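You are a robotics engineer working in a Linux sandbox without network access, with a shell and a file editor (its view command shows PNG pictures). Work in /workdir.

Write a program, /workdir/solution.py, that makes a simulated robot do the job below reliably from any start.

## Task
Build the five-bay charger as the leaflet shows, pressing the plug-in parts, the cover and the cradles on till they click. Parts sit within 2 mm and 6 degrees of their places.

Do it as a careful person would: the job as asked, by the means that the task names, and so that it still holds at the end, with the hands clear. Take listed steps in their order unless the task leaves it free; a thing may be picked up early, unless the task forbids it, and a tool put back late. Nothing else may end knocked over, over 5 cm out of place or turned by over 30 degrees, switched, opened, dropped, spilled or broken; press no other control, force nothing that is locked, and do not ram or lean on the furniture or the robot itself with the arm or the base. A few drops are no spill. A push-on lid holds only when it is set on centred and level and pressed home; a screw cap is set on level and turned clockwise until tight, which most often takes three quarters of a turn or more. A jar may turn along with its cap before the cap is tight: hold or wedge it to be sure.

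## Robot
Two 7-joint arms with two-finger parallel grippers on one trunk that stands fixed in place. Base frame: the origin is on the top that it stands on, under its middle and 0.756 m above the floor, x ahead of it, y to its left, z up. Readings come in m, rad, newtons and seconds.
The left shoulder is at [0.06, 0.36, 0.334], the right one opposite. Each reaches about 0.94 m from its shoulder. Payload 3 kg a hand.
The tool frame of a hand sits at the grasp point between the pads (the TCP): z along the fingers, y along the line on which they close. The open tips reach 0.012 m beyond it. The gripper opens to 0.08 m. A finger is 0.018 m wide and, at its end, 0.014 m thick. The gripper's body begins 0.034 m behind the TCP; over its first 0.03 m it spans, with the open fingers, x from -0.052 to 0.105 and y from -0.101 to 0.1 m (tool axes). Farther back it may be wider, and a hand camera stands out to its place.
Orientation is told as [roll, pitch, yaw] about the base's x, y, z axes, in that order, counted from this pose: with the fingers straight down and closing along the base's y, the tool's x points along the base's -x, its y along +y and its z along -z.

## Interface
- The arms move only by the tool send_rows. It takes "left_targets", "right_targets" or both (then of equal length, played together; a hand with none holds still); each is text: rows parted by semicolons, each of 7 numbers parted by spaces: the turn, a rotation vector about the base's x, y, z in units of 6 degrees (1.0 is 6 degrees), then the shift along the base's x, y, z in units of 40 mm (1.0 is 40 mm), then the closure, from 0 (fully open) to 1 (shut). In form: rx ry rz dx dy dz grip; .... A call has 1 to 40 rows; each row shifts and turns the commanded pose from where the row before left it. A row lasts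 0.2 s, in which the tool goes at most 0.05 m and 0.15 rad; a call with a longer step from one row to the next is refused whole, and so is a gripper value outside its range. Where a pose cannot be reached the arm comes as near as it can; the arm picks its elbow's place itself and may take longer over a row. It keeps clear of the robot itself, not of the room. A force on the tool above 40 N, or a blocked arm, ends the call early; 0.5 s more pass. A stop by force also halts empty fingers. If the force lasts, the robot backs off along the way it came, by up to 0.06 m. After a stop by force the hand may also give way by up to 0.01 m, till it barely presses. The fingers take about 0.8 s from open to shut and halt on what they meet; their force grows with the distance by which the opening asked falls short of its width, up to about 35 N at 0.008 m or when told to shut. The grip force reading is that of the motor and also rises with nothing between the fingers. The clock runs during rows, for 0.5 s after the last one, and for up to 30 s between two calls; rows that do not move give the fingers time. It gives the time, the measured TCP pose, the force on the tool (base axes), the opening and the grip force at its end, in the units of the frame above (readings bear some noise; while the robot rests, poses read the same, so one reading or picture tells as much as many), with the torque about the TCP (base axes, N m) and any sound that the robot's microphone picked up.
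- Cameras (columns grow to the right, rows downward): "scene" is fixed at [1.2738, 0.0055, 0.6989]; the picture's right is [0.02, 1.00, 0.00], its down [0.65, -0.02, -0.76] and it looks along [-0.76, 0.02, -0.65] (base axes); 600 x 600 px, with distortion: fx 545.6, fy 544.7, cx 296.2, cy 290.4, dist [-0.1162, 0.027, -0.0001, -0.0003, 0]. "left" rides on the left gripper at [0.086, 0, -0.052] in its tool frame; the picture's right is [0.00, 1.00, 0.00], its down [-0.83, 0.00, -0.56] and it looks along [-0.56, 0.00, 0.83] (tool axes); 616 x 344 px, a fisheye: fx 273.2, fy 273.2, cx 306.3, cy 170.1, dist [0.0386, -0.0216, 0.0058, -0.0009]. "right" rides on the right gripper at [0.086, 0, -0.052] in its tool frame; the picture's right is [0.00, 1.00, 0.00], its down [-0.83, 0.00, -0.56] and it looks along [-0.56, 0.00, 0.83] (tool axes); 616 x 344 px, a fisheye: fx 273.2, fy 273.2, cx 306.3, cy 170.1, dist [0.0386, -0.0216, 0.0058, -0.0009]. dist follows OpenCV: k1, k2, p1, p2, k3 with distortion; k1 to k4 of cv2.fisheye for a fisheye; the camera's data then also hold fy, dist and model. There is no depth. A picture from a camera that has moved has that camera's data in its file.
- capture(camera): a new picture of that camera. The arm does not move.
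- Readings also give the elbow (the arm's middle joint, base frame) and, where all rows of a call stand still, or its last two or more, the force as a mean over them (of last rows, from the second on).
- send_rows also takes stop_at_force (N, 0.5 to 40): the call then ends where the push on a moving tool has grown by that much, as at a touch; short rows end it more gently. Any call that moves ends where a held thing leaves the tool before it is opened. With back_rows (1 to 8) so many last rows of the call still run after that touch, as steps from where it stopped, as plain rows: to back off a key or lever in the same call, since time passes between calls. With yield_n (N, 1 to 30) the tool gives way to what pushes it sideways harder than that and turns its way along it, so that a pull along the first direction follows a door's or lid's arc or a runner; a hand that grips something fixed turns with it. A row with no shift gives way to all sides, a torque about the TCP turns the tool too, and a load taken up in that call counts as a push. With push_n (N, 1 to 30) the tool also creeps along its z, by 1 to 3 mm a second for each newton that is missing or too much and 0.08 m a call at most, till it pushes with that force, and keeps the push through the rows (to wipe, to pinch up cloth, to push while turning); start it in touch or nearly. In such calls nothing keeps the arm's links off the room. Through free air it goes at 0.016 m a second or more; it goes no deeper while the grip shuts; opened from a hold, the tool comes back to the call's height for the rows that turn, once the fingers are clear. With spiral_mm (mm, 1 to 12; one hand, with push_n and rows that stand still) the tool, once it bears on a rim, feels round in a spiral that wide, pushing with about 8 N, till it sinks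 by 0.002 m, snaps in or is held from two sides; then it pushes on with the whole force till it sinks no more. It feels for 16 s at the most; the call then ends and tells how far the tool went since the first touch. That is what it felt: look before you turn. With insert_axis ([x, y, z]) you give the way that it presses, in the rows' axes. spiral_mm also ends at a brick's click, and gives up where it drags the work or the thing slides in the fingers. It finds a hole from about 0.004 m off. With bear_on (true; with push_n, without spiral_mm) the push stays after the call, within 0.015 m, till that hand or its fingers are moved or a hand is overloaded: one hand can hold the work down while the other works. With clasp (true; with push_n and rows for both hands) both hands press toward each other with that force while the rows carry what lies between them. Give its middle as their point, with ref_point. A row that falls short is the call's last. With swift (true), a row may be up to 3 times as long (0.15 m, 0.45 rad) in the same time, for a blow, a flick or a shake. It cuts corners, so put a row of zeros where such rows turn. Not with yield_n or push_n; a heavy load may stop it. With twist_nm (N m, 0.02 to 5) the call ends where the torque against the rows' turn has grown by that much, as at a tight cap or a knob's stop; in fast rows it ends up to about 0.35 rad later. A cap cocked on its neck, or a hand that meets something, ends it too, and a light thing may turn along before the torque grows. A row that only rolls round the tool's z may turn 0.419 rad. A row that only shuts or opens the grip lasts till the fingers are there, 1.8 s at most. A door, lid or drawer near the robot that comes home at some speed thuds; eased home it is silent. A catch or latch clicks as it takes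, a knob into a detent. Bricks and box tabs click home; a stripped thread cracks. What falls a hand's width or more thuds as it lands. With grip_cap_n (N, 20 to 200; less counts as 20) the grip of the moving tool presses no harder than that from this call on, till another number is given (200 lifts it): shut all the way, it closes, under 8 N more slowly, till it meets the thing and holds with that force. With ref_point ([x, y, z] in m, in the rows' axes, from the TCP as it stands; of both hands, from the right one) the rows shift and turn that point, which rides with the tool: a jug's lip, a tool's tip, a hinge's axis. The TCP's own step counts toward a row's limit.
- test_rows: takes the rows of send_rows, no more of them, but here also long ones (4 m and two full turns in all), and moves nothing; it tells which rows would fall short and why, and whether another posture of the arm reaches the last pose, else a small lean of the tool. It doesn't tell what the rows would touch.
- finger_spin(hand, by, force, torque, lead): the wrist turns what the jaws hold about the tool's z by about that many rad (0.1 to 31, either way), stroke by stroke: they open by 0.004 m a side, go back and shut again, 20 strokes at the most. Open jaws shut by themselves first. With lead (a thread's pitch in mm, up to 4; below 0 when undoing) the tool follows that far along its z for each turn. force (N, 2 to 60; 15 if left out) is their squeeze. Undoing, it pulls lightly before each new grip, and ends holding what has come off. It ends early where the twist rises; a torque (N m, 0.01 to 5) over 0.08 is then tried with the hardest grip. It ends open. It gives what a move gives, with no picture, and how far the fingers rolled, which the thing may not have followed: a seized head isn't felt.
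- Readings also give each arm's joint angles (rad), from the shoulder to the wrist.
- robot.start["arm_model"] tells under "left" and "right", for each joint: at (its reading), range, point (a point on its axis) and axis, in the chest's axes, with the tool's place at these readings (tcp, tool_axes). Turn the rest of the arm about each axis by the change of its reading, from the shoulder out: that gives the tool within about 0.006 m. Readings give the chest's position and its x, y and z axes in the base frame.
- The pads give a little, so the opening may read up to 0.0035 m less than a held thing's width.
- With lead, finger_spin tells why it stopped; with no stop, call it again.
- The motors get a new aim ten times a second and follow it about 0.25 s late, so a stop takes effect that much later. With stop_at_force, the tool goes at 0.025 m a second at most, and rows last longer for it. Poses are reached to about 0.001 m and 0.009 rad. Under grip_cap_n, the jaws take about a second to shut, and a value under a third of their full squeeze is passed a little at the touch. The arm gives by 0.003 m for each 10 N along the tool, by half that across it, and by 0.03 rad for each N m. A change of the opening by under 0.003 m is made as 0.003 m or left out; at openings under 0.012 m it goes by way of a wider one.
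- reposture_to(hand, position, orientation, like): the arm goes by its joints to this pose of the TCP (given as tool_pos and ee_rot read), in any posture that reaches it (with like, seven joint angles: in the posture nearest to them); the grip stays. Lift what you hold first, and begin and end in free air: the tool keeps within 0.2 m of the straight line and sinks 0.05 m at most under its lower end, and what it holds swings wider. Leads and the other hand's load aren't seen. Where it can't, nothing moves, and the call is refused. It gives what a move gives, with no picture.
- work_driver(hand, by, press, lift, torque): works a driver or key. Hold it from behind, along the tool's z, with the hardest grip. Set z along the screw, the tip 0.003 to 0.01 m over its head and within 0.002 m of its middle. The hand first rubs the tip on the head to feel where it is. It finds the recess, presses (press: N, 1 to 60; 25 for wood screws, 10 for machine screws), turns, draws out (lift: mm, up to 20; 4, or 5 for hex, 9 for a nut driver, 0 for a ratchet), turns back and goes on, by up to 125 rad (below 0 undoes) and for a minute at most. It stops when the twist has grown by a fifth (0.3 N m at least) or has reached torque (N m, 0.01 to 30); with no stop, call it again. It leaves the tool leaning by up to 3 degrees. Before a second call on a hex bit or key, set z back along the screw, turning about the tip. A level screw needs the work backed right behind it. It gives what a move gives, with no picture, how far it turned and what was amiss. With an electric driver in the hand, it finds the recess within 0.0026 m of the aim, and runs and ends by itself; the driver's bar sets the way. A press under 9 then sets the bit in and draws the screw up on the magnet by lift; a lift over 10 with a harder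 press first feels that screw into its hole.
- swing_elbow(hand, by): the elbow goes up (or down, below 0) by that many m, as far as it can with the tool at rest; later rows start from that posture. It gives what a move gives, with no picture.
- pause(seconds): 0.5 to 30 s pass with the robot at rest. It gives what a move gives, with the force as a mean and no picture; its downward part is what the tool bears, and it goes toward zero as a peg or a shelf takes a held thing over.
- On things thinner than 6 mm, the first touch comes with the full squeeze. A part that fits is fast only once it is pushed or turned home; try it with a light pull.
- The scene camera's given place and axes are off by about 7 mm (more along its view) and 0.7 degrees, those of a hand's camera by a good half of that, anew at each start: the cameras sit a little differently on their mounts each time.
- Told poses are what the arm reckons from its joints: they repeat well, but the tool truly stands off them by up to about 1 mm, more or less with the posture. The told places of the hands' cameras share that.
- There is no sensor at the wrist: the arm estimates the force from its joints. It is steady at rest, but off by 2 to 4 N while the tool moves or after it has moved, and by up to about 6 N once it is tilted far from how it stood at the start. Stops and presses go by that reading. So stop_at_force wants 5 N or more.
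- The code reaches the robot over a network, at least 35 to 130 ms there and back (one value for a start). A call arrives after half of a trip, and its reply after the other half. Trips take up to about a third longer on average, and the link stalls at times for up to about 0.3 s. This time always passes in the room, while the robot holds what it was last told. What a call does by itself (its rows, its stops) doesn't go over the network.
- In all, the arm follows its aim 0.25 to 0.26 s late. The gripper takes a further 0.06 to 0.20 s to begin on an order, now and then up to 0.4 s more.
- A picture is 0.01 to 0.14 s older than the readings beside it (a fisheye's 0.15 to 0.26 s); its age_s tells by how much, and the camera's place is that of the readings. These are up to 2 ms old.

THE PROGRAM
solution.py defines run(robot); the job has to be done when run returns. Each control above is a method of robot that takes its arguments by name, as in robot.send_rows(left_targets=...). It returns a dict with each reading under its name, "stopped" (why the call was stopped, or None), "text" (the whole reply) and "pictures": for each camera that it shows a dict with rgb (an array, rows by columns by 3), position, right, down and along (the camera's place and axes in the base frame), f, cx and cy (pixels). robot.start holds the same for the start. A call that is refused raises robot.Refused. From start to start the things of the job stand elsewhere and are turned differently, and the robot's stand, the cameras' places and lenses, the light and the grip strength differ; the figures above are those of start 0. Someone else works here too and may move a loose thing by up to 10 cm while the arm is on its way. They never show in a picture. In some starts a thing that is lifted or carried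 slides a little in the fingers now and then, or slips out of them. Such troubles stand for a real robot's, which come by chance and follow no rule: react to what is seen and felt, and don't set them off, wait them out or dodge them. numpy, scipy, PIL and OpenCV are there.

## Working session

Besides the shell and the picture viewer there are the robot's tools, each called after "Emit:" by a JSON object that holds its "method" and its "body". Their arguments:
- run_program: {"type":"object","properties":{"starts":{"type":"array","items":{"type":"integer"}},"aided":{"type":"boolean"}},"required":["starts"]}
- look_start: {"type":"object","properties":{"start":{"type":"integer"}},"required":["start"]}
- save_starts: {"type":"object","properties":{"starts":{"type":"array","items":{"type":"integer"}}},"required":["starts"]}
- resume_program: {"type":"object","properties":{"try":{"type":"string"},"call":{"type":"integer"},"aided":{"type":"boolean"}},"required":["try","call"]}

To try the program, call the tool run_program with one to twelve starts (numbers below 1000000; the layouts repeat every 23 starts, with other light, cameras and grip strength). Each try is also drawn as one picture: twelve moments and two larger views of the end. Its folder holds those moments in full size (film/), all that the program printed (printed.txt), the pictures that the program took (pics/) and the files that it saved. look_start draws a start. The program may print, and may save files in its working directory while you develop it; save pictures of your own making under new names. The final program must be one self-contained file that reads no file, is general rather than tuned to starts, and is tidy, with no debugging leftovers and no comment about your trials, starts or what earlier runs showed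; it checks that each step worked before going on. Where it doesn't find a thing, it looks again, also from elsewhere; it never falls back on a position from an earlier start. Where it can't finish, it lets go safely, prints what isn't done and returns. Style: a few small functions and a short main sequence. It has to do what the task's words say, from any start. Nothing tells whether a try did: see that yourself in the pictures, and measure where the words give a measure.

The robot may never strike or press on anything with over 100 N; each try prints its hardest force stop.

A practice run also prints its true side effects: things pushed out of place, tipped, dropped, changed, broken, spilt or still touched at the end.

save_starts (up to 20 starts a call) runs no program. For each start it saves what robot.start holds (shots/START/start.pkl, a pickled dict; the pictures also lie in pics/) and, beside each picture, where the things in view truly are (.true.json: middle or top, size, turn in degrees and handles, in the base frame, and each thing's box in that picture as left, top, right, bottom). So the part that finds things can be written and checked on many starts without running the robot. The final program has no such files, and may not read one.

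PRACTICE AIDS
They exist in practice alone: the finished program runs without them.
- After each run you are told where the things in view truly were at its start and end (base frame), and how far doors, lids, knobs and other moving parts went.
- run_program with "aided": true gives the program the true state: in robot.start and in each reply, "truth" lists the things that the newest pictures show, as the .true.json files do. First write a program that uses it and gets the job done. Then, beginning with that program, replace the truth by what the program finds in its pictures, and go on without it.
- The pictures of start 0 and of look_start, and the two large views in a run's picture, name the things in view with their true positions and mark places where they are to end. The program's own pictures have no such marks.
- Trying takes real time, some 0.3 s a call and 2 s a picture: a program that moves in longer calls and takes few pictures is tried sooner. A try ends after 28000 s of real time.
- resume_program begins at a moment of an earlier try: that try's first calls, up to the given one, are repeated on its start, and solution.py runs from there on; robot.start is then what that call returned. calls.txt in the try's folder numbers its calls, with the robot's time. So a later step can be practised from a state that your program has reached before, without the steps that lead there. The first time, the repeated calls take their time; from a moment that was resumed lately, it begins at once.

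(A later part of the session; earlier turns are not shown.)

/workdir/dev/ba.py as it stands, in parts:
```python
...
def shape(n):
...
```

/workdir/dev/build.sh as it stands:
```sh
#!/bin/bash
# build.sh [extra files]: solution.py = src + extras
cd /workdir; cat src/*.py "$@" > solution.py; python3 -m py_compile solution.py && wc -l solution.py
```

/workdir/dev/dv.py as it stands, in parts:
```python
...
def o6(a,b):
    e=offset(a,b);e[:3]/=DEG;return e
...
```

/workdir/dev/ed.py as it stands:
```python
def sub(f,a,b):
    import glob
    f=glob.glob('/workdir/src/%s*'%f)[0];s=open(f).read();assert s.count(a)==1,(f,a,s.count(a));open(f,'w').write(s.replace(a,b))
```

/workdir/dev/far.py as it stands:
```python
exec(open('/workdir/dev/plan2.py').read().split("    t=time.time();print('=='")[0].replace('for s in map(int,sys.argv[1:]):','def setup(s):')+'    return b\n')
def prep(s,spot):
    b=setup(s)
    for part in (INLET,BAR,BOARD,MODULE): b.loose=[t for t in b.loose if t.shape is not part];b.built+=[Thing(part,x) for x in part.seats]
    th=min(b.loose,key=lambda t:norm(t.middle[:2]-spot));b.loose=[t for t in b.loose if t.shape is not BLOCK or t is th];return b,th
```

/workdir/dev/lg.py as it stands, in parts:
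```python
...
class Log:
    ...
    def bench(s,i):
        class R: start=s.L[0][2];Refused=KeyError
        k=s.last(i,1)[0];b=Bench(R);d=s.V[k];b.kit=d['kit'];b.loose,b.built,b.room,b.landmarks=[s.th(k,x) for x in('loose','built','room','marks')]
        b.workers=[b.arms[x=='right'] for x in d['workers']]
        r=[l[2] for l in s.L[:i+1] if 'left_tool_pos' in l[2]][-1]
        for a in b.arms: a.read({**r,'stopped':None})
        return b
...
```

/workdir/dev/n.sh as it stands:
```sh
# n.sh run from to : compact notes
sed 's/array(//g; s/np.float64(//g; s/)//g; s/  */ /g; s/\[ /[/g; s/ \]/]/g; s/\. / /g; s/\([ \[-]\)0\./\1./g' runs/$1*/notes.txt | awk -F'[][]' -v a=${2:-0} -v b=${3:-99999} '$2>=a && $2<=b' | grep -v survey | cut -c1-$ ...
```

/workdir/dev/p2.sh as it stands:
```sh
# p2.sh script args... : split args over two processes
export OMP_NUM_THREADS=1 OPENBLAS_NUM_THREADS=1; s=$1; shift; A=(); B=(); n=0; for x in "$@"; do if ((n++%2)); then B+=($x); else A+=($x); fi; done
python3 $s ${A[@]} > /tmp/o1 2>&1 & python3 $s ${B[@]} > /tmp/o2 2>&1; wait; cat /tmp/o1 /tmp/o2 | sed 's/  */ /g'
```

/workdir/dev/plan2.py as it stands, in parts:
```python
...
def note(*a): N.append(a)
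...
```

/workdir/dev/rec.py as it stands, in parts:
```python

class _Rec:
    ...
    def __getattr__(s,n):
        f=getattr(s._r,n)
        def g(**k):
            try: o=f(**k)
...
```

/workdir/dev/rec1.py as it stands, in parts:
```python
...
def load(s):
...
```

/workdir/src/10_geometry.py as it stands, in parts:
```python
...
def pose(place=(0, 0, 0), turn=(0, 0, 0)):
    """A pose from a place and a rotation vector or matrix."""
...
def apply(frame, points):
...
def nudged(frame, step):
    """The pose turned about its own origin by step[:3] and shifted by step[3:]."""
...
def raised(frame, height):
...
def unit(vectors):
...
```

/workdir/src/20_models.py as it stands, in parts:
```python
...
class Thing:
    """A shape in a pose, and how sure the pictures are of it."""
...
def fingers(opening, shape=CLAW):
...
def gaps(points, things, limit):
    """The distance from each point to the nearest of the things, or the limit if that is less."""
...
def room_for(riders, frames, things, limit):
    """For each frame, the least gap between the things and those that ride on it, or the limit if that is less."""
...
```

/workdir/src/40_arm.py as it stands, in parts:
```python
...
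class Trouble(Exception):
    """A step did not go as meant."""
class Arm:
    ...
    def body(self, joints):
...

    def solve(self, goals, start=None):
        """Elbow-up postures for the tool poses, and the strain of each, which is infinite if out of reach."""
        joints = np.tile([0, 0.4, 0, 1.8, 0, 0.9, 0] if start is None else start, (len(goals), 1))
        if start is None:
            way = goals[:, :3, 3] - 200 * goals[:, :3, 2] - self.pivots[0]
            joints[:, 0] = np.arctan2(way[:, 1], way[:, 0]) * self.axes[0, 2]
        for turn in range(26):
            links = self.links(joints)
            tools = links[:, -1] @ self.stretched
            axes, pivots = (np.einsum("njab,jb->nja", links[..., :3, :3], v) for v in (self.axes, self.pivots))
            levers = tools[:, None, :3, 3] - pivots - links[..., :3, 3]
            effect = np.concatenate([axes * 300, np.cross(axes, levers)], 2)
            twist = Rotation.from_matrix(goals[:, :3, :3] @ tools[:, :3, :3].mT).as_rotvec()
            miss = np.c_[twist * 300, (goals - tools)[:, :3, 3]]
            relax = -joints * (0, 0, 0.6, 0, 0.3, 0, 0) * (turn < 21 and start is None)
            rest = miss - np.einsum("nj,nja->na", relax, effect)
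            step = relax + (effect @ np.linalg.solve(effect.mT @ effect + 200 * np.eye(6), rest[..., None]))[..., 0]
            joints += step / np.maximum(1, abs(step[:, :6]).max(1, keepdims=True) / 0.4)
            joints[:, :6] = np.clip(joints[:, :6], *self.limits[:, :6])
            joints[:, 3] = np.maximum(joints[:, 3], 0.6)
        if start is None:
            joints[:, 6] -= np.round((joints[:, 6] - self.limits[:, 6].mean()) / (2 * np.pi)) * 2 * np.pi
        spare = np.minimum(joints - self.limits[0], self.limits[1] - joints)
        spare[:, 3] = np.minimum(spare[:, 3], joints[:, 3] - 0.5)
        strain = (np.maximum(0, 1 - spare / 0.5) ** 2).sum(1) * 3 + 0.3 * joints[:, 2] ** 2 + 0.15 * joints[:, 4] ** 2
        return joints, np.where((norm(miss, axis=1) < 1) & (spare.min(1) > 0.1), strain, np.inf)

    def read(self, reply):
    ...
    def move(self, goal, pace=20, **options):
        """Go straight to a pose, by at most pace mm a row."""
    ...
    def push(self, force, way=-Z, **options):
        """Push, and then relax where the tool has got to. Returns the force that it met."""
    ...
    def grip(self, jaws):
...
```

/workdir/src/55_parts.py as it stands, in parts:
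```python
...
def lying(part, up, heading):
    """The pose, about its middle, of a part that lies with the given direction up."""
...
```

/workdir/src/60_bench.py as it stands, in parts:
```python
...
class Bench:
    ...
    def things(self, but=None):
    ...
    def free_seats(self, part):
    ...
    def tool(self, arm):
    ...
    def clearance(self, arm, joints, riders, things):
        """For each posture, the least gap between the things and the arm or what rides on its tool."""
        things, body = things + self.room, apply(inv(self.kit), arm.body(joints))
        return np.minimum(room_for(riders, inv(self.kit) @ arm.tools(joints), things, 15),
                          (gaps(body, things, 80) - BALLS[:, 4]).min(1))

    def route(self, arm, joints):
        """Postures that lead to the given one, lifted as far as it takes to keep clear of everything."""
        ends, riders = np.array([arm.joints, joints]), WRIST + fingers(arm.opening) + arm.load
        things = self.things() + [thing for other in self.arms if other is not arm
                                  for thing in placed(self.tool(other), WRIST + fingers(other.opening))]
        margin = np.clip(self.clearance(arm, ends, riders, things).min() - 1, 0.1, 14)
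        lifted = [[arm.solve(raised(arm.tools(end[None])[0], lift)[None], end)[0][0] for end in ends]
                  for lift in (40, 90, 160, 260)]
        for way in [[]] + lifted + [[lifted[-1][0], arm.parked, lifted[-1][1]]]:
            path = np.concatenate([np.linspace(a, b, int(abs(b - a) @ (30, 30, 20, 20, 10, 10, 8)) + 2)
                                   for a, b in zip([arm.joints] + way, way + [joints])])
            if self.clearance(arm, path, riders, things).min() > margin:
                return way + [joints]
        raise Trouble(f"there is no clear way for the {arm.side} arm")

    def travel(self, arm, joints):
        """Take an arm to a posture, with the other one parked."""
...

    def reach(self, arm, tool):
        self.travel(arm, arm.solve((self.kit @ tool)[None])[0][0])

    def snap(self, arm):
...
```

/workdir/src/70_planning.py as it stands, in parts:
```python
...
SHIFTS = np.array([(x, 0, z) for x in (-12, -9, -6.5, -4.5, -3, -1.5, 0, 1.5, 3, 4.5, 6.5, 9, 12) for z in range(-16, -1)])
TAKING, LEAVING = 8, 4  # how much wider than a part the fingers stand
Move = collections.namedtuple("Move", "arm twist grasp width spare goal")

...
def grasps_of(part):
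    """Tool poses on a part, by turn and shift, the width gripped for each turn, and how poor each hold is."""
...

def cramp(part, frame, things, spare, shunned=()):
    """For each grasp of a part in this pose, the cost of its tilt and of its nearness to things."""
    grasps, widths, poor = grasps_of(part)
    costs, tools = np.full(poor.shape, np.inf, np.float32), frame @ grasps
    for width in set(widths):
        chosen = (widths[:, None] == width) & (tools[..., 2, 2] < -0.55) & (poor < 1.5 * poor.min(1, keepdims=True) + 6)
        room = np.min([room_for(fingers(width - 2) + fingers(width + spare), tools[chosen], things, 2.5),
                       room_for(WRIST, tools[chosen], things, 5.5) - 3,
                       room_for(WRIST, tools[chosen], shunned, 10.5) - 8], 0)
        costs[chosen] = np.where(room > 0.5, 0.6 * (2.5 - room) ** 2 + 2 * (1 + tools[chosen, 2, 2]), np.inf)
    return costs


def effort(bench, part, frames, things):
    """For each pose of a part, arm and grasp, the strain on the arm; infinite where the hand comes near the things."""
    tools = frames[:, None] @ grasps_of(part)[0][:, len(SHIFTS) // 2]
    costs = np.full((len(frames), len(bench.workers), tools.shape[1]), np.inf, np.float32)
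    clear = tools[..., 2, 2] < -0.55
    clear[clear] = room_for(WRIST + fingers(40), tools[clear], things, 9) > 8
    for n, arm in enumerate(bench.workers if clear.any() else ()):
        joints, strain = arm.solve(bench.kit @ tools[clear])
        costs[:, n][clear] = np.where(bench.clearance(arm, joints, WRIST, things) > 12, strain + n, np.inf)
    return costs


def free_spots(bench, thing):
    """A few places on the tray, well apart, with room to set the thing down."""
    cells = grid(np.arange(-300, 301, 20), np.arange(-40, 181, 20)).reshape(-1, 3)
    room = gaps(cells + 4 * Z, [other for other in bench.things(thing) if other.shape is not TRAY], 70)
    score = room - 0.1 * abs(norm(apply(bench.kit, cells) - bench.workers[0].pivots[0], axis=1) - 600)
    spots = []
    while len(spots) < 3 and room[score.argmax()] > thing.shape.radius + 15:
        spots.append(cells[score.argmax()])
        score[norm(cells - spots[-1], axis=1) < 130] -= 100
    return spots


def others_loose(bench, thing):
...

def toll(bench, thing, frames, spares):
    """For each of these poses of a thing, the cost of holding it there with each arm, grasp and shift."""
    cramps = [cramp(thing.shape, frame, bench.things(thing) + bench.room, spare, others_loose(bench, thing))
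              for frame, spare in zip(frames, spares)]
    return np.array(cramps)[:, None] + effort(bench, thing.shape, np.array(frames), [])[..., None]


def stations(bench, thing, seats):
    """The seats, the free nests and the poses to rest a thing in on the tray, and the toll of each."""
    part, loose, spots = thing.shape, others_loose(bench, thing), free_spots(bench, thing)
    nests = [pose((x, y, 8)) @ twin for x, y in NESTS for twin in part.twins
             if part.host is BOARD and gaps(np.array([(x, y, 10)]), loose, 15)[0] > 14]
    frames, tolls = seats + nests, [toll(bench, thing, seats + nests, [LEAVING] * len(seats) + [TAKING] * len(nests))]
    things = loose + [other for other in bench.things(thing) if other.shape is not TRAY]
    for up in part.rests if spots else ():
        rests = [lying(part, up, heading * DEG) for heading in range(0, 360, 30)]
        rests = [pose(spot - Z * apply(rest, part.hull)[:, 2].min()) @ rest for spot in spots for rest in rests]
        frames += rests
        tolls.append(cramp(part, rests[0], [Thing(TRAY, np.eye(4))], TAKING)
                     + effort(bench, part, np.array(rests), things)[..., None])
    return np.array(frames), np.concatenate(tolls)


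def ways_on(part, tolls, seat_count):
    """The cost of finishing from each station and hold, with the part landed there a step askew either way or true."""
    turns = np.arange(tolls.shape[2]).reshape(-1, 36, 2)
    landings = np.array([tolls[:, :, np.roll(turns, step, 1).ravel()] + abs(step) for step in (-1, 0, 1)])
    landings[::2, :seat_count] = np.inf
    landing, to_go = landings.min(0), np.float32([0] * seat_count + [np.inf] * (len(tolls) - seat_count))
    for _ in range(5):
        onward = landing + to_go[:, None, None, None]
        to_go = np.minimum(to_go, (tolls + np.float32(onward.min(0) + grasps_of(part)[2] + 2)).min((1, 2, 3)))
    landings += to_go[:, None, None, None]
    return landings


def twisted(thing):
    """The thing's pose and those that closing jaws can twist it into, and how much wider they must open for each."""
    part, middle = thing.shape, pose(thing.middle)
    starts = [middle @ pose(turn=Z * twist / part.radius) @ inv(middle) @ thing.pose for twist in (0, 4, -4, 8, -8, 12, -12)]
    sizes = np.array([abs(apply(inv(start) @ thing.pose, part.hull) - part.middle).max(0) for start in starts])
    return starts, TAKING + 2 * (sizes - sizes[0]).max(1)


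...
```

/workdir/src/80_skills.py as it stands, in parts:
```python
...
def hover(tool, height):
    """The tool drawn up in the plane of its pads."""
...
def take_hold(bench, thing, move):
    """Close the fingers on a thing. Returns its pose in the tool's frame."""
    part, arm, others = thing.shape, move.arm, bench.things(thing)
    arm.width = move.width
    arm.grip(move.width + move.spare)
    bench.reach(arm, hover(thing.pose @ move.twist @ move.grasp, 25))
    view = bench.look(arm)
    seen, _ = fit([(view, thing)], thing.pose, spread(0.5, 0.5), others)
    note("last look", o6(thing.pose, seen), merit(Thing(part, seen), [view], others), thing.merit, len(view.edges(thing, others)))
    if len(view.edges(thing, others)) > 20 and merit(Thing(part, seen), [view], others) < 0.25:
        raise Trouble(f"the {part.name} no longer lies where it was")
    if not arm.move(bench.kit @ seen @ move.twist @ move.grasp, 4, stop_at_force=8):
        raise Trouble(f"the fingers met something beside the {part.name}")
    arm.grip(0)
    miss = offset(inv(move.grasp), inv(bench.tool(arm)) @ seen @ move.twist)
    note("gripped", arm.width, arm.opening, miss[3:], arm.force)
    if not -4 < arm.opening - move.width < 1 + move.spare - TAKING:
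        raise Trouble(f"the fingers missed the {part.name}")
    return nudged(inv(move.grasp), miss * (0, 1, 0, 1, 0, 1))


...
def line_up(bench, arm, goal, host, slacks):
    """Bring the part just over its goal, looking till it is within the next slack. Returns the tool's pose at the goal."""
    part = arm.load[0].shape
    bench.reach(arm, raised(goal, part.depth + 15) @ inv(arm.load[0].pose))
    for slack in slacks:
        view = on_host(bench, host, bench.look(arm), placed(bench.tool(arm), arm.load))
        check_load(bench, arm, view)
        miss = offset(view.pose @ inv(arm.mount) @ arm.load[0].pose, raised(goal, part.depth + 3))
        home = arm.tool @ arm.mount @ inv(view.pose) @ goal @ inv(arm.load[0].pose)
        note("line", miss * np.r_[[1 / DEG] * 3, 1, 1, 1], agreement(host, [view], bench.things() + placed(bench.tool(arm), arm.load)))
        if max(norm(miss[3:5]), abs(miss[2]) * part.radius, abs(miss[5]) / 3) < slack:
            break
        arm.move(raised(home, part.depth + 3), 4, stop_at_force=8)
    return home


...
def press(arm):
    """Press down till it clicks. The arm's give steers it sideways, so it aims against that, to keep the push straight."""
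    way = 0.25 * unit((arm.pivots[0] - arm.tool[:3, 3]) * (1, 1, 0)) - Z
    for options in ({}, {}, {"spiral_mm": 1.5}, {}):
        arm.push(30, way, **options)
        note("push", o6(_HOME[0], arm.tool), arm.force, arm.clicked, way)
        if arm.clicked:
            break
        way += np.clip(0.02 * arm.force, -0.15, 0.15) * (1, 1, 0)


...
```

```bash
cd /workdir; cat > /tmp/a.py <<'E'
exec(open('/workdir/dev/far.py').read())
b,th=prep(15,(308,-88));a=b.workers[0];print(b.room[0].pose.round(2)[:3])
G,W,P=grasps_of(BLOCK);starts,spares=twisted(th)
for st,sp in zip(starts,spares):
    c=cramp(BLOCK,st,b.things(th)+b.room,sp,others_loose(b,th))+P
    n,s=np.nonzero(c<np.inf);j,e=a.solve(b.kit@st@G[n,s]);ok=e<np.inf
    print(round(sp),len(n),ok.sum())
    for m in np.unique(n[ok]):
        if m%2: continue
        k=np.flatnonzero(ok&(n==m));g=gaps(apply(inv(b.kit),a.body(j[k])),b.room,200)-BALLS[:,4];best=c[m,s[k]].argmin();cl=g.min(1).argmax()
        print('  ',W[m],round(np.arccos(-(st@G[m,0])[2,2])/DEG),len(k),'cheapest',SHIFTS[s[k[best]]],round(c[m,s[k[best]]],1),j[k[best],3].round(2),g[best,:4].round(),'clearest',SHIFTS[s[k[cl]]],round(c[m,s[k[cl]]],1),j[k[cl],3].round(2),g[cl,:4].round())
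E
python3 /tmp/a.py | sed 's/np.float64//g; s/[()]//g'
```

```text
[[  1.    -0.02   0.04   3.09]
 [  0.05   0.5   -0.87 256.02]
 [ -0.01   0.87   0.5   -9.89]]
8 1114 0
11 666 0
11 845 0
14 150 0
14 349 0
17 34 0
17 34 0
```

```bash
cd /workdir; cat > /tmp/a.py <<'E'
exec(open('/workdir/dev/far.py').read())
b,th=prep(15,(308,-88));a=b.workers[0];print(a.limits,a.pivots.round(),a.stretched.round(1)[:3,3],apply(b.kit,th.middle))
G,W,P=grasps_of(BLOCK);starts,spares=twisted(th)
for st,sp in zip(starts,spares):
    c=cramp(BLOCK,st,b.things(th)+b.room,sp,others_loose(b,th))+P;c0=cramp(BLOCK,st,b.room,sp)+P
    n,s=np.nonzero(c0<np.inf);j,e=a.solve(b.kit@st@G[n,s]);ok=e<np.inf
    print(round(sp),len(n),ok.sum(),[(W[m],round(np.arccos(-(st@G[m,0])[2,2])/DEG),(ok&(n==m)).sum()) for m in np.unique(n[ok])])
S=a.pivots[0];u=unit((apply(b.kit,th.middle)-S)*(1,1,0));h=np.arctan2(u[1],u[0])
for az in (0,20,45,70):
  out=[]
  for lean in (0,20,30,40,50,56):
    r=np.arange(760,920,2.);T=np.array([pose(S*(1,1,0)+u*x+Z*apply(b.kit,th.middle)[2],Z*(h+az*DEG))@pose(turn=-Y*lean*DEG)@DOWN for x in r]);j,e=a.solve(T);out.append((lean,r[e<np.inf].max(initial=0),j[e<np.inf][-1,5].round(2) if (e<np.inf).any() else 0))
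  print(az,out)
E
python3 /tmp/a.py | sed 's/np.float64//g; s/np.int64//g; s/[()]//g'; python3 tab.py 15 | head -20
```

```text
[[-2.86 -1.73 -2.86  0.1  -2.86 -0.58 -3.65]
 [ 2.86  1.73  2.86  3.04  2.86  3.12  2.08]] [[  60.  360.  334.]
 [  60.  360.  334.]
 [  60.  360.  650.]
 [ 143.  360.  650.]
 [  60.  360. 1034.]
 [  60.  360. 1034.]
 [ -28.  360. 1141.]] [ -28.  360. 1241.] [915. 184.  -3.]
8 2276 7 [14.0, 50, 7]
11 2276 61 [14.0, 30, 2, 14.0, 50, 59]
11 2276 44 [24.3, 50, 25, 24.3, 40, 19]
14 2276 64 [14.0, 30, 32, 14.0, 30, 32]
14 2276 72 [24.3, 50, 25, 24.3, 40, 27, 24.3, 30, 10, 24.3, 30, 10]
17 2276 207 [14.0, 30, 42, 14.0, 30, 42, 14.0, 40, 64, 14.0, 50, 59]
17 2276 90 [24.3, 50, 25, 24.3, 40, 27, 24.3, 30, 19, 24.3, 30, 19]
0 [0, 792.0, 1.09, 20, 850.0, 0.7, 30, 868.0, 0.48, 40, 878.0, 0.26, 50, 878.0, 0.01, 56, 872.0, -0.15]
20 [0, 792.0, 1.09, 20, 846.0, 0.72, 30, 864.0, 0.54, 40, 874.0, 0.34, 50, 878.0, 0.19, 56, 876.0, 0.09]
45 [0, 792.0, 1.09, 20, 832.0, 0.83, 30, 846.0, 0.73, 40, 856.0, 0.66, 50, 860.0, 0.6, 56, 862.0, 0.6]
70 [0, 792.0, 1.09, 20, 810.0, 1.0, 30, 814.0, 0.98, 40, 816.0, 1.0, 50, 814.0, 1.03, 56, 810.0, 1.04]
== 15 16 board [0.558, 0.174, 0.012] 32.0 L [0.5306, 0.4174, 0.3073] R [0.6527, -0.1479, 0.3168] [0. 0. 0.] [0. 0. 0.]
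inle(-267,105,-5 y93) bar(-196,32,-8 y142) bar(230,34,-8 y4) bloc(171,-66,-7 y131 t90) bloc(203,-195,-16 y-13 t90) bloc(308,-181,-15 y-177 t90) bloc(193,-143,-7 y-39 t90) bloc(246,-130,-7 y-86 t90) modu(304,93,-6 y173) cove(30,79,1 y-177) crad(-176,-163,2 y-177) crad(-239,-157,2 y86) crad(-353,-171,-2 y130 t21) crad(-337,53,2 y91) crad(40,-155,2 y90) 
```

View /workdir/shots/15/pics/000_scene.png

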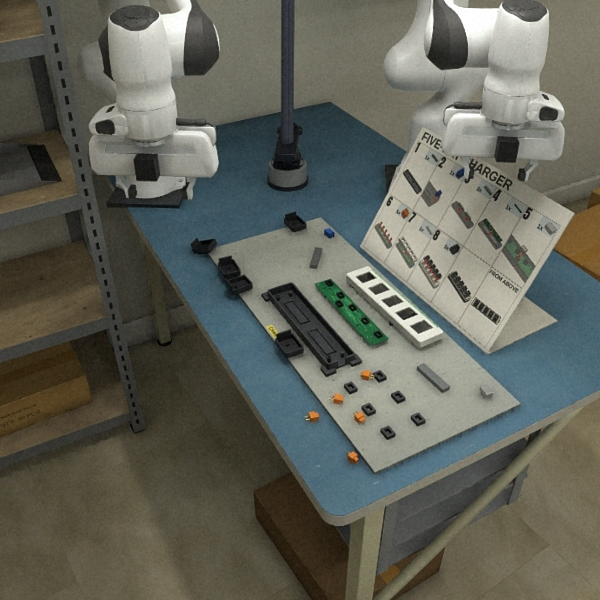

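```bash
cd /workdir; python3 - <<'E'
exec(open('dev/ed.py').read())
s=open('src/70_planning.py').read()
sub('70',s[s.index('def cramp'):s.index('def free_spots')],'''def cramp(part, frame, things, spare, shunned=()):
    """For each grasp of a part in this pose, the cost of its tilt and of its nearness to things."""
    grasps, widths, poor = grasps_of(part)
    costs, tools = np.full(poor.shape, np.inf, np.float32), frame @ grasps
    for width in set(widths[widths + spare <= 80]):
        chosen = (widths[:, None] == width) & (tools[..., 2, 2] < -0.55) & (poor < 1.5 * poor.min(1, keepdims=True) + 6)
        swept = [finger for wider in (*np.arange(-2, spare, 28), spare) for finger in fingers(width + wider)]
        room = np.min([room_for(swept, tools[chosen], things, 2.5), room_for(WRIST, tools[chosen], things, 5.5) - 3,
                       room_for(WRIST, tools[chosen], shunned, 10.5) - 8], 0)
        costs[chosen] = np.where(room > 0.5, 0.6 * (2.5 - room) ** 2 + 2 * (1 + tools[chosen, 2, 2]), np.inf)
    return costs


def effort(bench, tools, wanted):
    """For each arm and wanted tool pose, the strain on the arm; infinite if out of reach or near the room's things."""
    costs = np.full((len(bench.workers), *wanted.shape), np.inf, np.float32)
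    for n, arm in enumerate(bench.workers if wanted.any() else ()):
        joints, strain = arm.solve(bench.kit @ tools[wanted])
        costs[n, wanted] = np.where(bench.clearance(arm, joints, WRIST, []) > 12, strain + n, np.inf)
    return costs


''')
s=open('src/70_planning.py').read()
sub('70',s[s.index('def toll'):s.index('def ways_on')],'''def stations(bench, thing, seats):
    """The seats, the free nests and the poses to rest a thing in on the tray, and the toll of each hold at each."""
    part, loose, spots = thing.shape, others_loose(bench, thing), free_spots(bench, thing)
    frames = seats + [pose((x, y, 8)) @ twin for x, y in NESTS for twin in part.twins
                      if part.host is BOARD and gaps(np.array([(x, y, 10)]), loose, 15)[0] > 14]
    cramps = [cramp(part, frame, bench.things(thing) + bench.room, LEAVING if n < len(seats) else TAKING, loose)
              for n, frame in enumerate(frames)]
    on_tray = slice(len(frames), None)
    for up in part.rests if spots else ():
        rests = [lying(part, up, heading * DEG) for heading in range(0, 360, 30)]
        rests = [pose(spot - Z * apply(rest, part.hull)[:, 2].min()) @ rest for spot in spots for rest in rests]
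        frames += rests
        cramps += [cramp(part, rests[0], [Thing(TRAY, np.eye(4))], TAKING)] * len(rests)
    frames, cramps = np.array(frames), np.array(cramps)
    tools, wanted = frames[:, None] @ grasps_of(part)[0][:, len(SHIFTS) // 2], cramps.min(2) < np.inf
    things, free = loose + [other for other in bench.things(thing) if other.shape is not TRAY], wanted[on_tray]
    free[free] = room_for(WRIST + fingers(40), tools[on_tray][free], things, 9) > 8
    return frames, cramps[:, None] + effort(bench, tools, wanted).swapaxes(0, 1)[..., None]


''')
s=open('src/70_planning.py').read()
sub('70',s[s.index('def twisted'):],'''def shoves(thing):
    """The thing's pose, then those that closing jaws can twist or slide it into; each with the jaws' spare width."""
    part, middle = thing.shape, thing.pose @ pose(thing.shape.middle)
    steps = [np.r_[Z * twist / part.radius, 0, 0, 0] for twist in (0, 4, -4, 8, -8, 12, -12)]
    steps += [np.r_[0, 0, 0, axis * slide] for axis in thing.pose[:3, :3].T if abs(axis[2]) < 0.05 for slide in (25, -25)]
    for step in steps:
        start = nudged(middle, step) @ pose(-part.middle)
        sizes = abs(apply(inv(start) @ thing.pose, part.hull) - part.middle).max(0)
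        yield start, round(TAKING + 2 * (sizes - part.high + part.middle).max())


def plan(bench, thing, seats, setbacks):
    """The first move of the easiest way into one of the seats, setting the part down to grip it anew where need be.

    A part may be set down one step askew, from where it settles flat. One that the jaws have shoved is
    only put down on the side that it lay on. After setbacks, chance helps to choose among similar ways.
    """
    part, (grasps, widths, poor) = thing.shape, grasps_of(thing.shape)
    frames, tolls = stations(bench, thing, seats)
    chance, vary, options = np.random.default_rng(setbacks), min(0.7 * setbacks, 3), []
    onward = ways_on(part, tolls + vary * chance.random((*tolls.shape[:3], 1), np.float32), len(seats))
    for start, spare in shoves(thing):
        aside = norm(np.cross(part.middle - apply(inv(start), thing.middle), grasps[:, :1, :3, 1]), axis=2) > 1
        totals = onward.min((0, 1)) + poor + min(spare - TAKING, 6) + np.where(aside, np.inf, 0) \\
            + cramp(part, start, bench.things(thing) + bench.room, spare, others_loose(bench, thing))
        totals += effort(bench, start @ grasps, totals.min(0) < np.inf) + 2 * vary * chance.random((*totals.shape[:2], 1))
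        hold = np.unravel_index(totals.argmin(), totals.shape)
        options.append((totals[hold], start, spare, *hold, *divmod(onward[(..., *hold)].argmin(), len(frames))))
        if options[0][0] < 20:
            break
        onward[:, :len(seats)] = onward[:, frames[:, 2, :3] @ thing.pose[2, :3] < 0.9] = np.inf
    cost, start, spare, arm, turn, shift, step, station = min(options, key=lambda option: option[0])
    if cost == np.inf:
        raise Trouble(f"there is no way to grip the {part.name}")
    goal = frames[station]
    if step != 1:
        foot = pose((*apply(goal, part.middle)[:2], apply(goal, part.hull)[:, 2].min() + 3))
        axis = (goal @ grasps[turn - turn % 2, shift])[:3, 1]
        goal = raised(foot @ pose(turn=axis * (1 - step) * 10 * DEG) @ inv(foot) @ goal, 1)
    note("plan", cost + 2, bench.workers[arm].side, widths[turn], SHIFTS[shift], "twist", spare - TAKING, "tilt", [round(np.arccos(-(f @ grasps[turn, shift])[2, 2] * 0.99999) / DEG) for f in (thing.pose, frames[station], goal)], goal[:3, 3], goal[2, :3])
    return Move(bench.workers[arm], inv(thing.pose) @ start, grasps[turn, shift], widths[turn], spare, goal)
''')
sub('70','"arm twist grasp','"arm shove grasp')
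s=open('src/80_skills.py').read();open('src/80_skills.py','w').write(s.replace('move.twist','move.shove'))
sub('80','''        arm.push(30, way, **options)
        note("push", o6(_HOME[0], arm.tool), arm.force, arm.clicked, way)
        if arm.clicked:
            break
        way += np.clip(0.02 * arm.force, -0.15, 0.15) * (1, 1, 0)''','''        force = arm.push(30, way, **options)
        note("push", o6(_HOME[0], arm.tool), force, arm.clicked, way)
        if arm.clicked:
            break
        way += np.clip(0.02 * force, -0.15, 0.15) * (1, 1, 0)''')
sub('80','''< 1 + move.spare - TAKING:''','''< min(1 + move.spare - TAKING, 8):''')
E
time bash dev/p2.sh dev/plan2.py $(seq 0 22)
```

```text
== 0 left module FAIL[129. -88. -2.] block FAIL[ 85. -85. -3.] FAIL[154. 13. 6.] FAIL[ 198. -110. -3.] FAIL[260. -52. 6.] FAIL[274. -96. -3.] cover Traceback (most recent call last):
 File "/workdir/dev/plan2.py", line 32, in <module>
 print(o+('w%d'%m.width if part is COVER else ''),end=' ');th.pose=seat;b.loose.remove(th);b.built.append(th)
 ^
NameError: name 'm' is not defined
== 1 left module FAIL[324. 81. 7.] block FAIL[155. 104. 6.] FAIL[182. -87. -3.] FAIL[230. -67. 6.] FAIL[260. 21. 6.] FAIL[313. 143. 6.] cover Traceback (most recent call last):
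 File "/workdir/dev/plan2.py", line 32, in <module>
 print(o+('w%d'%m.width if part is COVER else ''),end=' ');th.pose=seat;b.loose.remove(th);b.built.append(th)
 ^
NameError: name 'm' is not defined
real	1m5.281s
user	1m59.861s
sys	0m6.603s
```

```bash
cd /workdir; python3 - <<'E'
exec(open('dev/ed.py').read())
sub('60','gaps(body, things, 80)','gaps(body, things, 90)')
E
time bash dev/p2.sh dev/plan2.py $(seq 0 22)
```

```text
Still running in the background as job /tmp/bash_jobs.1000/097a73f3822a (pid 5232).
```

```bash
cat /tmp/bash_jobs.1000/097a73f3822a/stdout /tmp/bash_jobs.1000/097a73f3822a/stderr
```

```text
== 0 left module 5l block 22ll 16lNl 18ll 13lNl 21llNl cover 4lw58 93s
== 2 left module 4l block 8l 18ll 18ll 18llNl 10l cover 10lw64 67s
== 4 left module 5l block 8l 21ll 8l 18lNl 18lNl cover 4lw58 66s
== 6 left module 19llNl block 18llNl 18llNl 18llNl 18llNl 18llNl cover 4lw58 125s
== 8 left module 17llNl block 17lNl 19ll 8l 21llNl 13lNl cover 4lw58 98s
== 10 left module 4l block 18ll 20ll 13lNl 13lNl 19lNl cover 5lw58 83s
== 12 left module 6l block 13lNl 15l 18ll 13lNl 16lNl cover 4lw58 79s
== 14 left module 6l block 18lNl 21llNl 21llNl 23lT3lNl 13lNl cover 4lw58 121s
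== 16 left module 4l block 18ll 11l 13lNl 16lNl 13lNl cover 4lw58 78s
== 18 left module 4l block 18llNl 13lNl 14lNl 13lNl 22llNl cover 4lw58 103s
== 20 left module 4l block 18ll 14l 17lNl 17lNl 18llNl cover 4lw58 82s
== 22 left module 4l block 19lNl 14lNl 18ll 18llNl 20llNl cover 4lw58 101s
== 1 left module 4l block 18llNl 24llNl 19llNl 9l 13lNl cover 4lw58 106s
== 3 right module 5r block 20lNr 11r 18rrNr 16rNr 13rNr cover 9rw64 76s
== 5 left module 29lllNl block 18ll 11l 21llNl 18llNl 13lNl cover 4lw58 117s
== 7 left module 4l block 23llNl 18llNl 19lNl 30lT9llNl 30lT9llNl cover 4lw58 142s
== 9 left module 4l block 16lNl 13lNl 26llNl 18lNl 23llNl cover 4lw58 115s
== 11 left module 4l block 15lNl 8l 21ll 13lNl 13lNl cover 4lw58 84s
== 13 left module 4l block 18ll 9l 18llNl 18llNl 23llNl cover 4lw58 113s
== 15 left module 4l block 11l 18llNl 18llNl 22llNl FAIL[308. -88. -3.] cover 4lw58 100s
== 17 right module 6l block 17rNr 19rrNr 8r 18rrNr 35llNr cover 6rw58 104s
== 19 left module 4l block 18ll 9l 18ll 13lNl 18llNl cover 5lw58 85s
== 21 left module 4l block 19ll 9l 13lNl 25lT9lNl 18llNl cover 4lw58 91s

real	19m3.309s
user	35m32.579s
sys	1m10.673s
```

```bash
cd /workdir; cat > /tmp/a.py <<'E'
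exec(open('/workdir/dev/far.py').read())
b,th=prep(15,(308,-88));a=b.workers[0]
G,W,P=grasps_of(BLOCK)
for st,sp in shoves(th):
    c=cramp(BLOCK,st,b.things(th)+b.room,sp,others_loose(b,th))+P
    n,s=np.nonzero(c<np.inf)
    if not len(n): continue
    j,e=a.solve(b.kit@st@G[n,s]);ok=e<np.inf
    print(round(sp),len(n),ok.sum())
    for m in np.unique(n[ok]):
        k=np.flatnonzero(ok&(n==m));g=gaps(apply(inv(b.kit),a.body(j[k])),b.room,200)-BALLS[:,4];best=c[m,s[k]].argmin();cl=g.min(1).argmax()
        print('  ',W[m],round(np.arccos(-(st@G[m,0])[2,2])/DEG),len(k),'cheapest',SHIFTS[s[k[best]]],round(c[m,s[k[best]]],1),j[k[best]].round(2),g[best,:4].round(),'clearest',SHIFTS[s[k[cl]]],round(c[m,s[k[cl]]],1),j[k[cl],3].round(2),g[cl,:4].round())
E
python3 /tmp/a.py | sed 's/np.float64//g; s/[()]//g'
```

```text
8 1114 0
11 664 0
11 845 0
14 150 0
14 331 0
17 34 0
17 34 0
58 1115 27
   14.0 40 27 cheapest [  6.5   0.  -14. ] 5.3 [0.02 1.41 0.32 0.81 0.46 0.55 1.84] [46. 58. -1. 78.] clearest [  6.5   0.  -16. ] 7.2 0.83 [48. 61.  0. 79.]
58 1113 0
58 34 0
58 1422 0
```

```bash
cd /workdir; python3 - <<'E'
exec(open('dev/ed.py').read())
sub('40','''def solve(self, goals, start=None):''','''def solve(self, goals, start=None, swivel=0):''')
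sub('40','''relax = -joints * (0, 0, 0.6, 0, 0.3, 0, 0)''','''relax = (swivel - joints) * (0, 0, 0.6, 0, 0.3 * (swivel == 0), 0, 0)''')
E
cat > /tmp/a.py <<'E'
exec(open('/workdir/dev/far.py').read())
b,th=prep(15,(308,-88));a=b.workers[0]
G,W,P=grasps_of(BLOCK)
for st,sp in list(shoves(th))[7:8]:
  c=cramp(BLOCK,st,b.things(th)+b.room,sp,others_loose(b,th))+P
  n,s=np.nonzero(c<np.inf)
  for sw in (-1.2,-.8,-.4,0,.4,.8,1.2):
    j,e=a.solve(b.kit@st@G[n,s],None,sw);ok=e<np.inf
    for m in np.unique(n[ok]):
        k=np.flatnonzero(ok&(n==m));g=gaps(apply(inv(b.kit),a.body(j[k])),b.room,200)-BALLS[:,4];best=c[m,s[k]].argmin();cl=g.min(1).argmax()
        print(sw,W[m],round(np.arccos(-(st@G[m,0])[2,2])/DEG),len(k),'cheapest',SHIFTS[s[k[best]]],round(c[m,s[k[best]]],1),e[k[best]].round(1),j[k[best]].round(2),g[best,:5].round())
E
python3 /tmp/a.py | sed 's/np.float64//g; s/[()]//g'
```

```text
-0.8 14.0 40 23 cheapest [  6.5   0.  -14. ] 5.3 2.7 [ 0.47  1.53 -0.8   0.73  1.71  0.9   1.65] [ 31.  60.  65.  60. 140.]
-0.4 14.0 40 23 cheapest [  6.5   0.  -14. ] 5.3 1.7 [ 0.34  1.44 -0.4   0.74  1.31  0.76  1.66] [ 38.  67.  46.  76. 140.]
0 14.0 40 27 cheapest [  6.5   0.  -14. ] 5.3 1.7 [0.02 1.41 0.32 0.81 0.46 0.55 1.84] [ 46.  58.  -1.  78. 114.]
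0.4 14.0 30 1 cheapest [ -4.5   0.  -16. ] 7.2 2.7 [ 0.03  1.5   0.4   0.61  0.04  0.73 -0.99] [ 35.  38. -14.  68. 102.]
0.4 14.0 40 28 cheapest [  6.5   0.  -14. ] 5.3 2.0 [-0.01  1.42  0.39  0.82  0.36  0.54  1.88] [ 46.  56.  -7.  75. 107.]
```

```bash
cd /workdir; python3 - <<'E'
exec(open('dev/ed.py').read())
sub('60','''    def route(self, arm, joints):''','''    def postures(self, arm, tools):
        """Postures for tool poses, with the elbow swung aside where it would come near the room, and their strains."""
        joints, strains, left = np.zeros((len(tools), 7)), np.full(len(tools), np.inf), np.arange(len(tools))
        for swivel in (0, -0.5, 0.5):
            if len(left):
                joints[left], strain = arm.solve(self.kit @ tools[left], swivel=swivel)
                clear = self.clearance(arm, joints[left], WRIST, []) > 12
                strains[left[clear]], left = strain[clear], left[~clear]
        return joints, strains

    def route(self, arm, joints):''')
sub('60','''    def reach(self, arm, tool):
        self.travel(arm, arm.solve((self.kit @ tool)[None])[0][0])
''','''    def approach(self, arm, tool, above):
        """Take the tool to a pose above another, in a posture from which it can go on down."""
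        self.travel(arm, arm.solve((self.kit @ above)[None], self.postures(arm, tool[None])[0][0])[0][0])
''')
sub('70','''    for n, arm in enumerate(bench.workers if wanted.any() else ()):
        joints, strain = arm.solve(bench.kit @ tools[wanted])
        costs[n, wanted] = np.where(bench.clearance(arm, joints, WRIST, []) > 12, strain + n, np.inf)
''','''    for n, arm in enumerate(bench.workers):
        costs[n, wanted] = bench.postures(arm, tools[wanted])[1] + n
''')
sub('80','''    part, arm, others = thing.shape, move.arm, bench.things(thing)
    arm.width = move.width
    arm.grip(move.width + move.spare)
    bench.reach(arm, hover(thing.pose @ move.shove @ move.grasp, 25))
''','''    part, arm, others, tool = thing.shape, move.arm, bench.things(thing), thing.pose @ move.shove @ move.grasp
    arm.width = move.width
    arm.grip(move.width + move.spare)
    bench.approach(arm, tool, hover(tool, 25))
''')
sub('80','''    part = arm.load[0].shape
    bench.reach(arm, raised(goal, part.depth + 15) @ inv(arm.load[0].pose))
''','''    part, home = arm.load[0].shape, goal @ inv(arm.load[0].pose)
    bench.approach(arm, home, raised(home, part.depth + 15))
''')
E
cat > /tmp/a.py <<'E'
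exec(open('/workdir/dev/far.py').read())
for s,spot in ((15,(308,-88)),(17,(378,78))):
  b,th=prep(s,spot);p0=th.pose;k0=b.kit
  for d,dz in (((0,0,0),0),((3,1,0),-8),((3,-3,0),-10),((0,1.5,0),10)):
    th.pose=pose(d)@p0;b.kit=raised(k0,dz);t=time.time()
    try: plan(b,th,[x@w for x in b.free_seats(BLOCK) for w in BLOCK.twins],0);print(s,d,dz,*N[-1][1:],round(time.time()-t))
    except Trouble: print(s,d,dz,'FAIL')
E
python3 /tmp/a.py | sed 's/np.float64//g; s/[()]//g'; bash dev/build.sh dev/x1.py dev/rec.py
```

```text
15 0, 0, 0 0 28.898968291265746 left 14.0 [  6.5   0.  -14. ] twist 50 tilt [40, 40, 40] [-300.     26.15    6.  ] [0. 1. 0.] 19
15 3, 1, 0 -8 29.722532224638243 left 14.0 [  6.5   0.  -14. ] twist 50 tilt [40, 40, 40] [-300.     26.15    6.  ] [0. 1. 0.] 16
15 3, -3, 0 -10 30.892109929976222 left 14.0 [  4.5   0.  -15. ] twist 50 tilt [40, 40, 40] [-300.     26.15    6.  ] [0. 1. 0.] 17
15 0, 1.5, 0 10 28.348948311788817 left 14.0 [  6.5   0.  -14. ] twist 50 tilt [40, 40, 40] [-300.     26.15    6.  ] [0. 1. 0.] 15
17 0, 0, 0 0 35.12377580562103 left 24.3 [  0.   0. -13.] twist 0 tilt [40, 40, 30] [205.07 143.53   6.95] [0.17 0.98 0.  ] 21
17 3, 1, 0 -8 FAIL
17 3, -3, 0 -10 FAIL
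17 0, 1.5, 0 10 33.564457854418634 left 24.3 [  3.   0. -13.] twist 0 tilt [40, 40, 30] [205.07 143.53   6.95] [0.17 0.98 0.  ] 21
1406 solution.py
```

```bash
cd /workdir; cat > /tmp/a.py <<'E'
exec(open('/workdir/dev/far.py').read())
b,th=prep(17,(378,78));a=b.workers[1];th.pose=pose((3,1,0))@th.pose;b.kit=raised(b.kit,-8);print(b.kit[2,3],apply(inv(b.kit),a.pivots[0]),th.middle)
G,W,P=grasps_of(BLOCK)
for st,sp in list(shoves(th))[:1]:
  c=cramp(BLOCK,st,b.things(th)+b.room,sp,others_loose(b,th))+P
  n,s=np.nonzero(c<np.inf)
  for sw in (-1.2,-.8,-.5,0,.5,.8,1.2):
    j,e=a.solve(b.kit@st@G[n,s],None,sw);ok=e<np.inf
    for m in np.unique(n[ok]):
        k=np.flatnonzero(ok&(n==m));g=gaps(apply(inv(b.kit),a.body(j[k])),b.room,200)-BALLS[:,4];best=c[m,s[k]].argmin();cl=g.min(1).argmax()
        print(sw,W[m],round(np.arccos(-(st@G[m,0])[2,2])/DEG),len(k),SHIFTS[s[k[best]]],round(c[m,s[k[best]]],1),e[k[best]].round(1),j[k[best]].round(2),g[best,:5].round(),g.min(1).max().round())
E
python3 /tmp/a.py | sed 's/np.float64//g; s/[()]//g'
```

```text
-8.3 [-323.05  582.6   342.2 ] [381.56  79.38  -2.95]
-0.8 24.3 40 25 [  4.5   0.  -10. ] 8.5 1.6 [ 0.69  1.52 -0.56  0.84  0.75  0.24 -3.18] [54. 39. -2.  3. 80.] 7.0
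-0.8 24.3 30 22 [  4.5   0.  -10. ] 7.8 3.7 [ 0.67  1.61 -0.78  0.63  0.9   0.58 -3.13] [ 46.  19. -14. -30.  67.] -6.0
-0.5 24.3 40 25 [  4.5   0.  -10. ] 8.5 0.7 [ 0.55  1.44 -0.3   0.89  0.19  0.16 -2.9 ] [71. 60. -1. 10. 65.] 8.0
-0.5 24.3 30 24 [  4.5   0.  -10. ] 7.8 2.4 [ 0.58  1.52 -0.47  0.67  0.5   0.5  -3.04] [ 60.  39. -15. -12.  65.] 5.0
0 24.3 40 25 [  4.5   0.  -10. ] 8.5 0.6 [ 0.46  1.42 -0.18  0.9  -0.14  0.16 -2.7 ] [78. 67.  1.  8. 52.] 9.0
0 24.3 30 26 [  4.5   0.  -10. ] 7.8 1.8 [ 0.41  1.47 -0.07  0.7  -0.1   0.47 -2.83] [ 76.  58. -16.  -5.  43.] 2.0
0.5 24.3 40 25 [  4.5   0.  -10. ] 8.5 1.8 [ 0.12  1.5   0.5   0.78 -1.26  0.37 -2.25] [ 99.  83.   3.  -4. -12.] -11.0
0.5 24.3 30 22 [  4.5   0.  -10. ] 7.8 3.0 [ 0.19  1.54  0.5   0.63 -0.88  0.58 -2.6 ] [ 88.  66. -18. -11.  -7.] -3.0
0.8 24.3 40 25 [  4.5   0.  -10. ] 8.5 2.7 [ 0.01  1.58  0.8   0.77 -1.59  0.48 -2.23] [103.  87.   8.  -4. -29.] -35.0
0.8 24.3 30 18 [  3.   0. -10.] 8.4 3.9 [ 0.1   1.61  0.8   0.62 -1.24  0.66 -2.54] [ 92.  69. -15. -11. -31.] -22.0
```

```bash
cd /workdir; python3 - <<'E'
exec(open('dev/ed.py').read())
sub('60','''                joints[left], strain = arm.solve(self.kit @ tools[left], swivel=swivel)
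                clear = self.clearance(arm, joints[left], WRIST, []) > 12
                strains[left[clear]], left = strain[clear], left[~clear]
''','''                trial, strain = arm.solve(self.kit @ tools[left], swivel=swivel)
                room = self.clearance(arm, trial, WRIST, [])
                strain += np.where(room > 4, 0.08 * (15 - room) ** 2, np.inf)
                better = (strain < strains[left]) | (swivel == 0)
                joints[left[better]], strains[left[better]], left = trial[better], strain[better], left[room < 13]
''')
E
cat > /tmp/a.py <<'E'
exec(open('/workdir/dev/far.py').read())
for s,spot in ((17,(378,78)),):
  b,th=prep(s,spot);p0=th.pose;k0=b.kit
  for d,dz in (((0,0,0),0),((3,1,0),-8),((3,-3,0),-10)):
    th.pose=pose(d)@p0;b.kit=raised(k0,dz);t=time.time()
    try: plan(b,th,[x@w for x in b.free_seats(BLOCK) for w in BLOCK.twins],0);print(s,d,dz,*N[-1][1:],round(time.time()-t))
    except Trouble: print(s,d,dz,'FAIL')
E
python3 /tmp/a.py | sed 's/np.float64//g; s/[()]//g'; bash dev/build.sh dev/x1.py dev/rec.py
```

```text
17 0, 0, 0 0 31.75794788955084 left 24.3 [  1.5   0.  -12. ] twist 0 tilt [40, 40, 30] [194.93 136.47   6.95] [0.17 0.98 0.  ] 25
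17 3, 1, 0 -8 35.469920717863914 left 24.3 [  1.5   0.  -13. ] twist 0 tilt [40, 40, 30] [194.93 136.47   6.95] [0.17 0.98 0.  ] 24
17 3, -3, 0 -10 41.272639359621884 left 24.3 [  0.   0. -13.] twist 0 tilt [40, 40, 30] [194.93 136.47   6.95] [0.17 0.98 0.  ] 25
1408 solution.py
```

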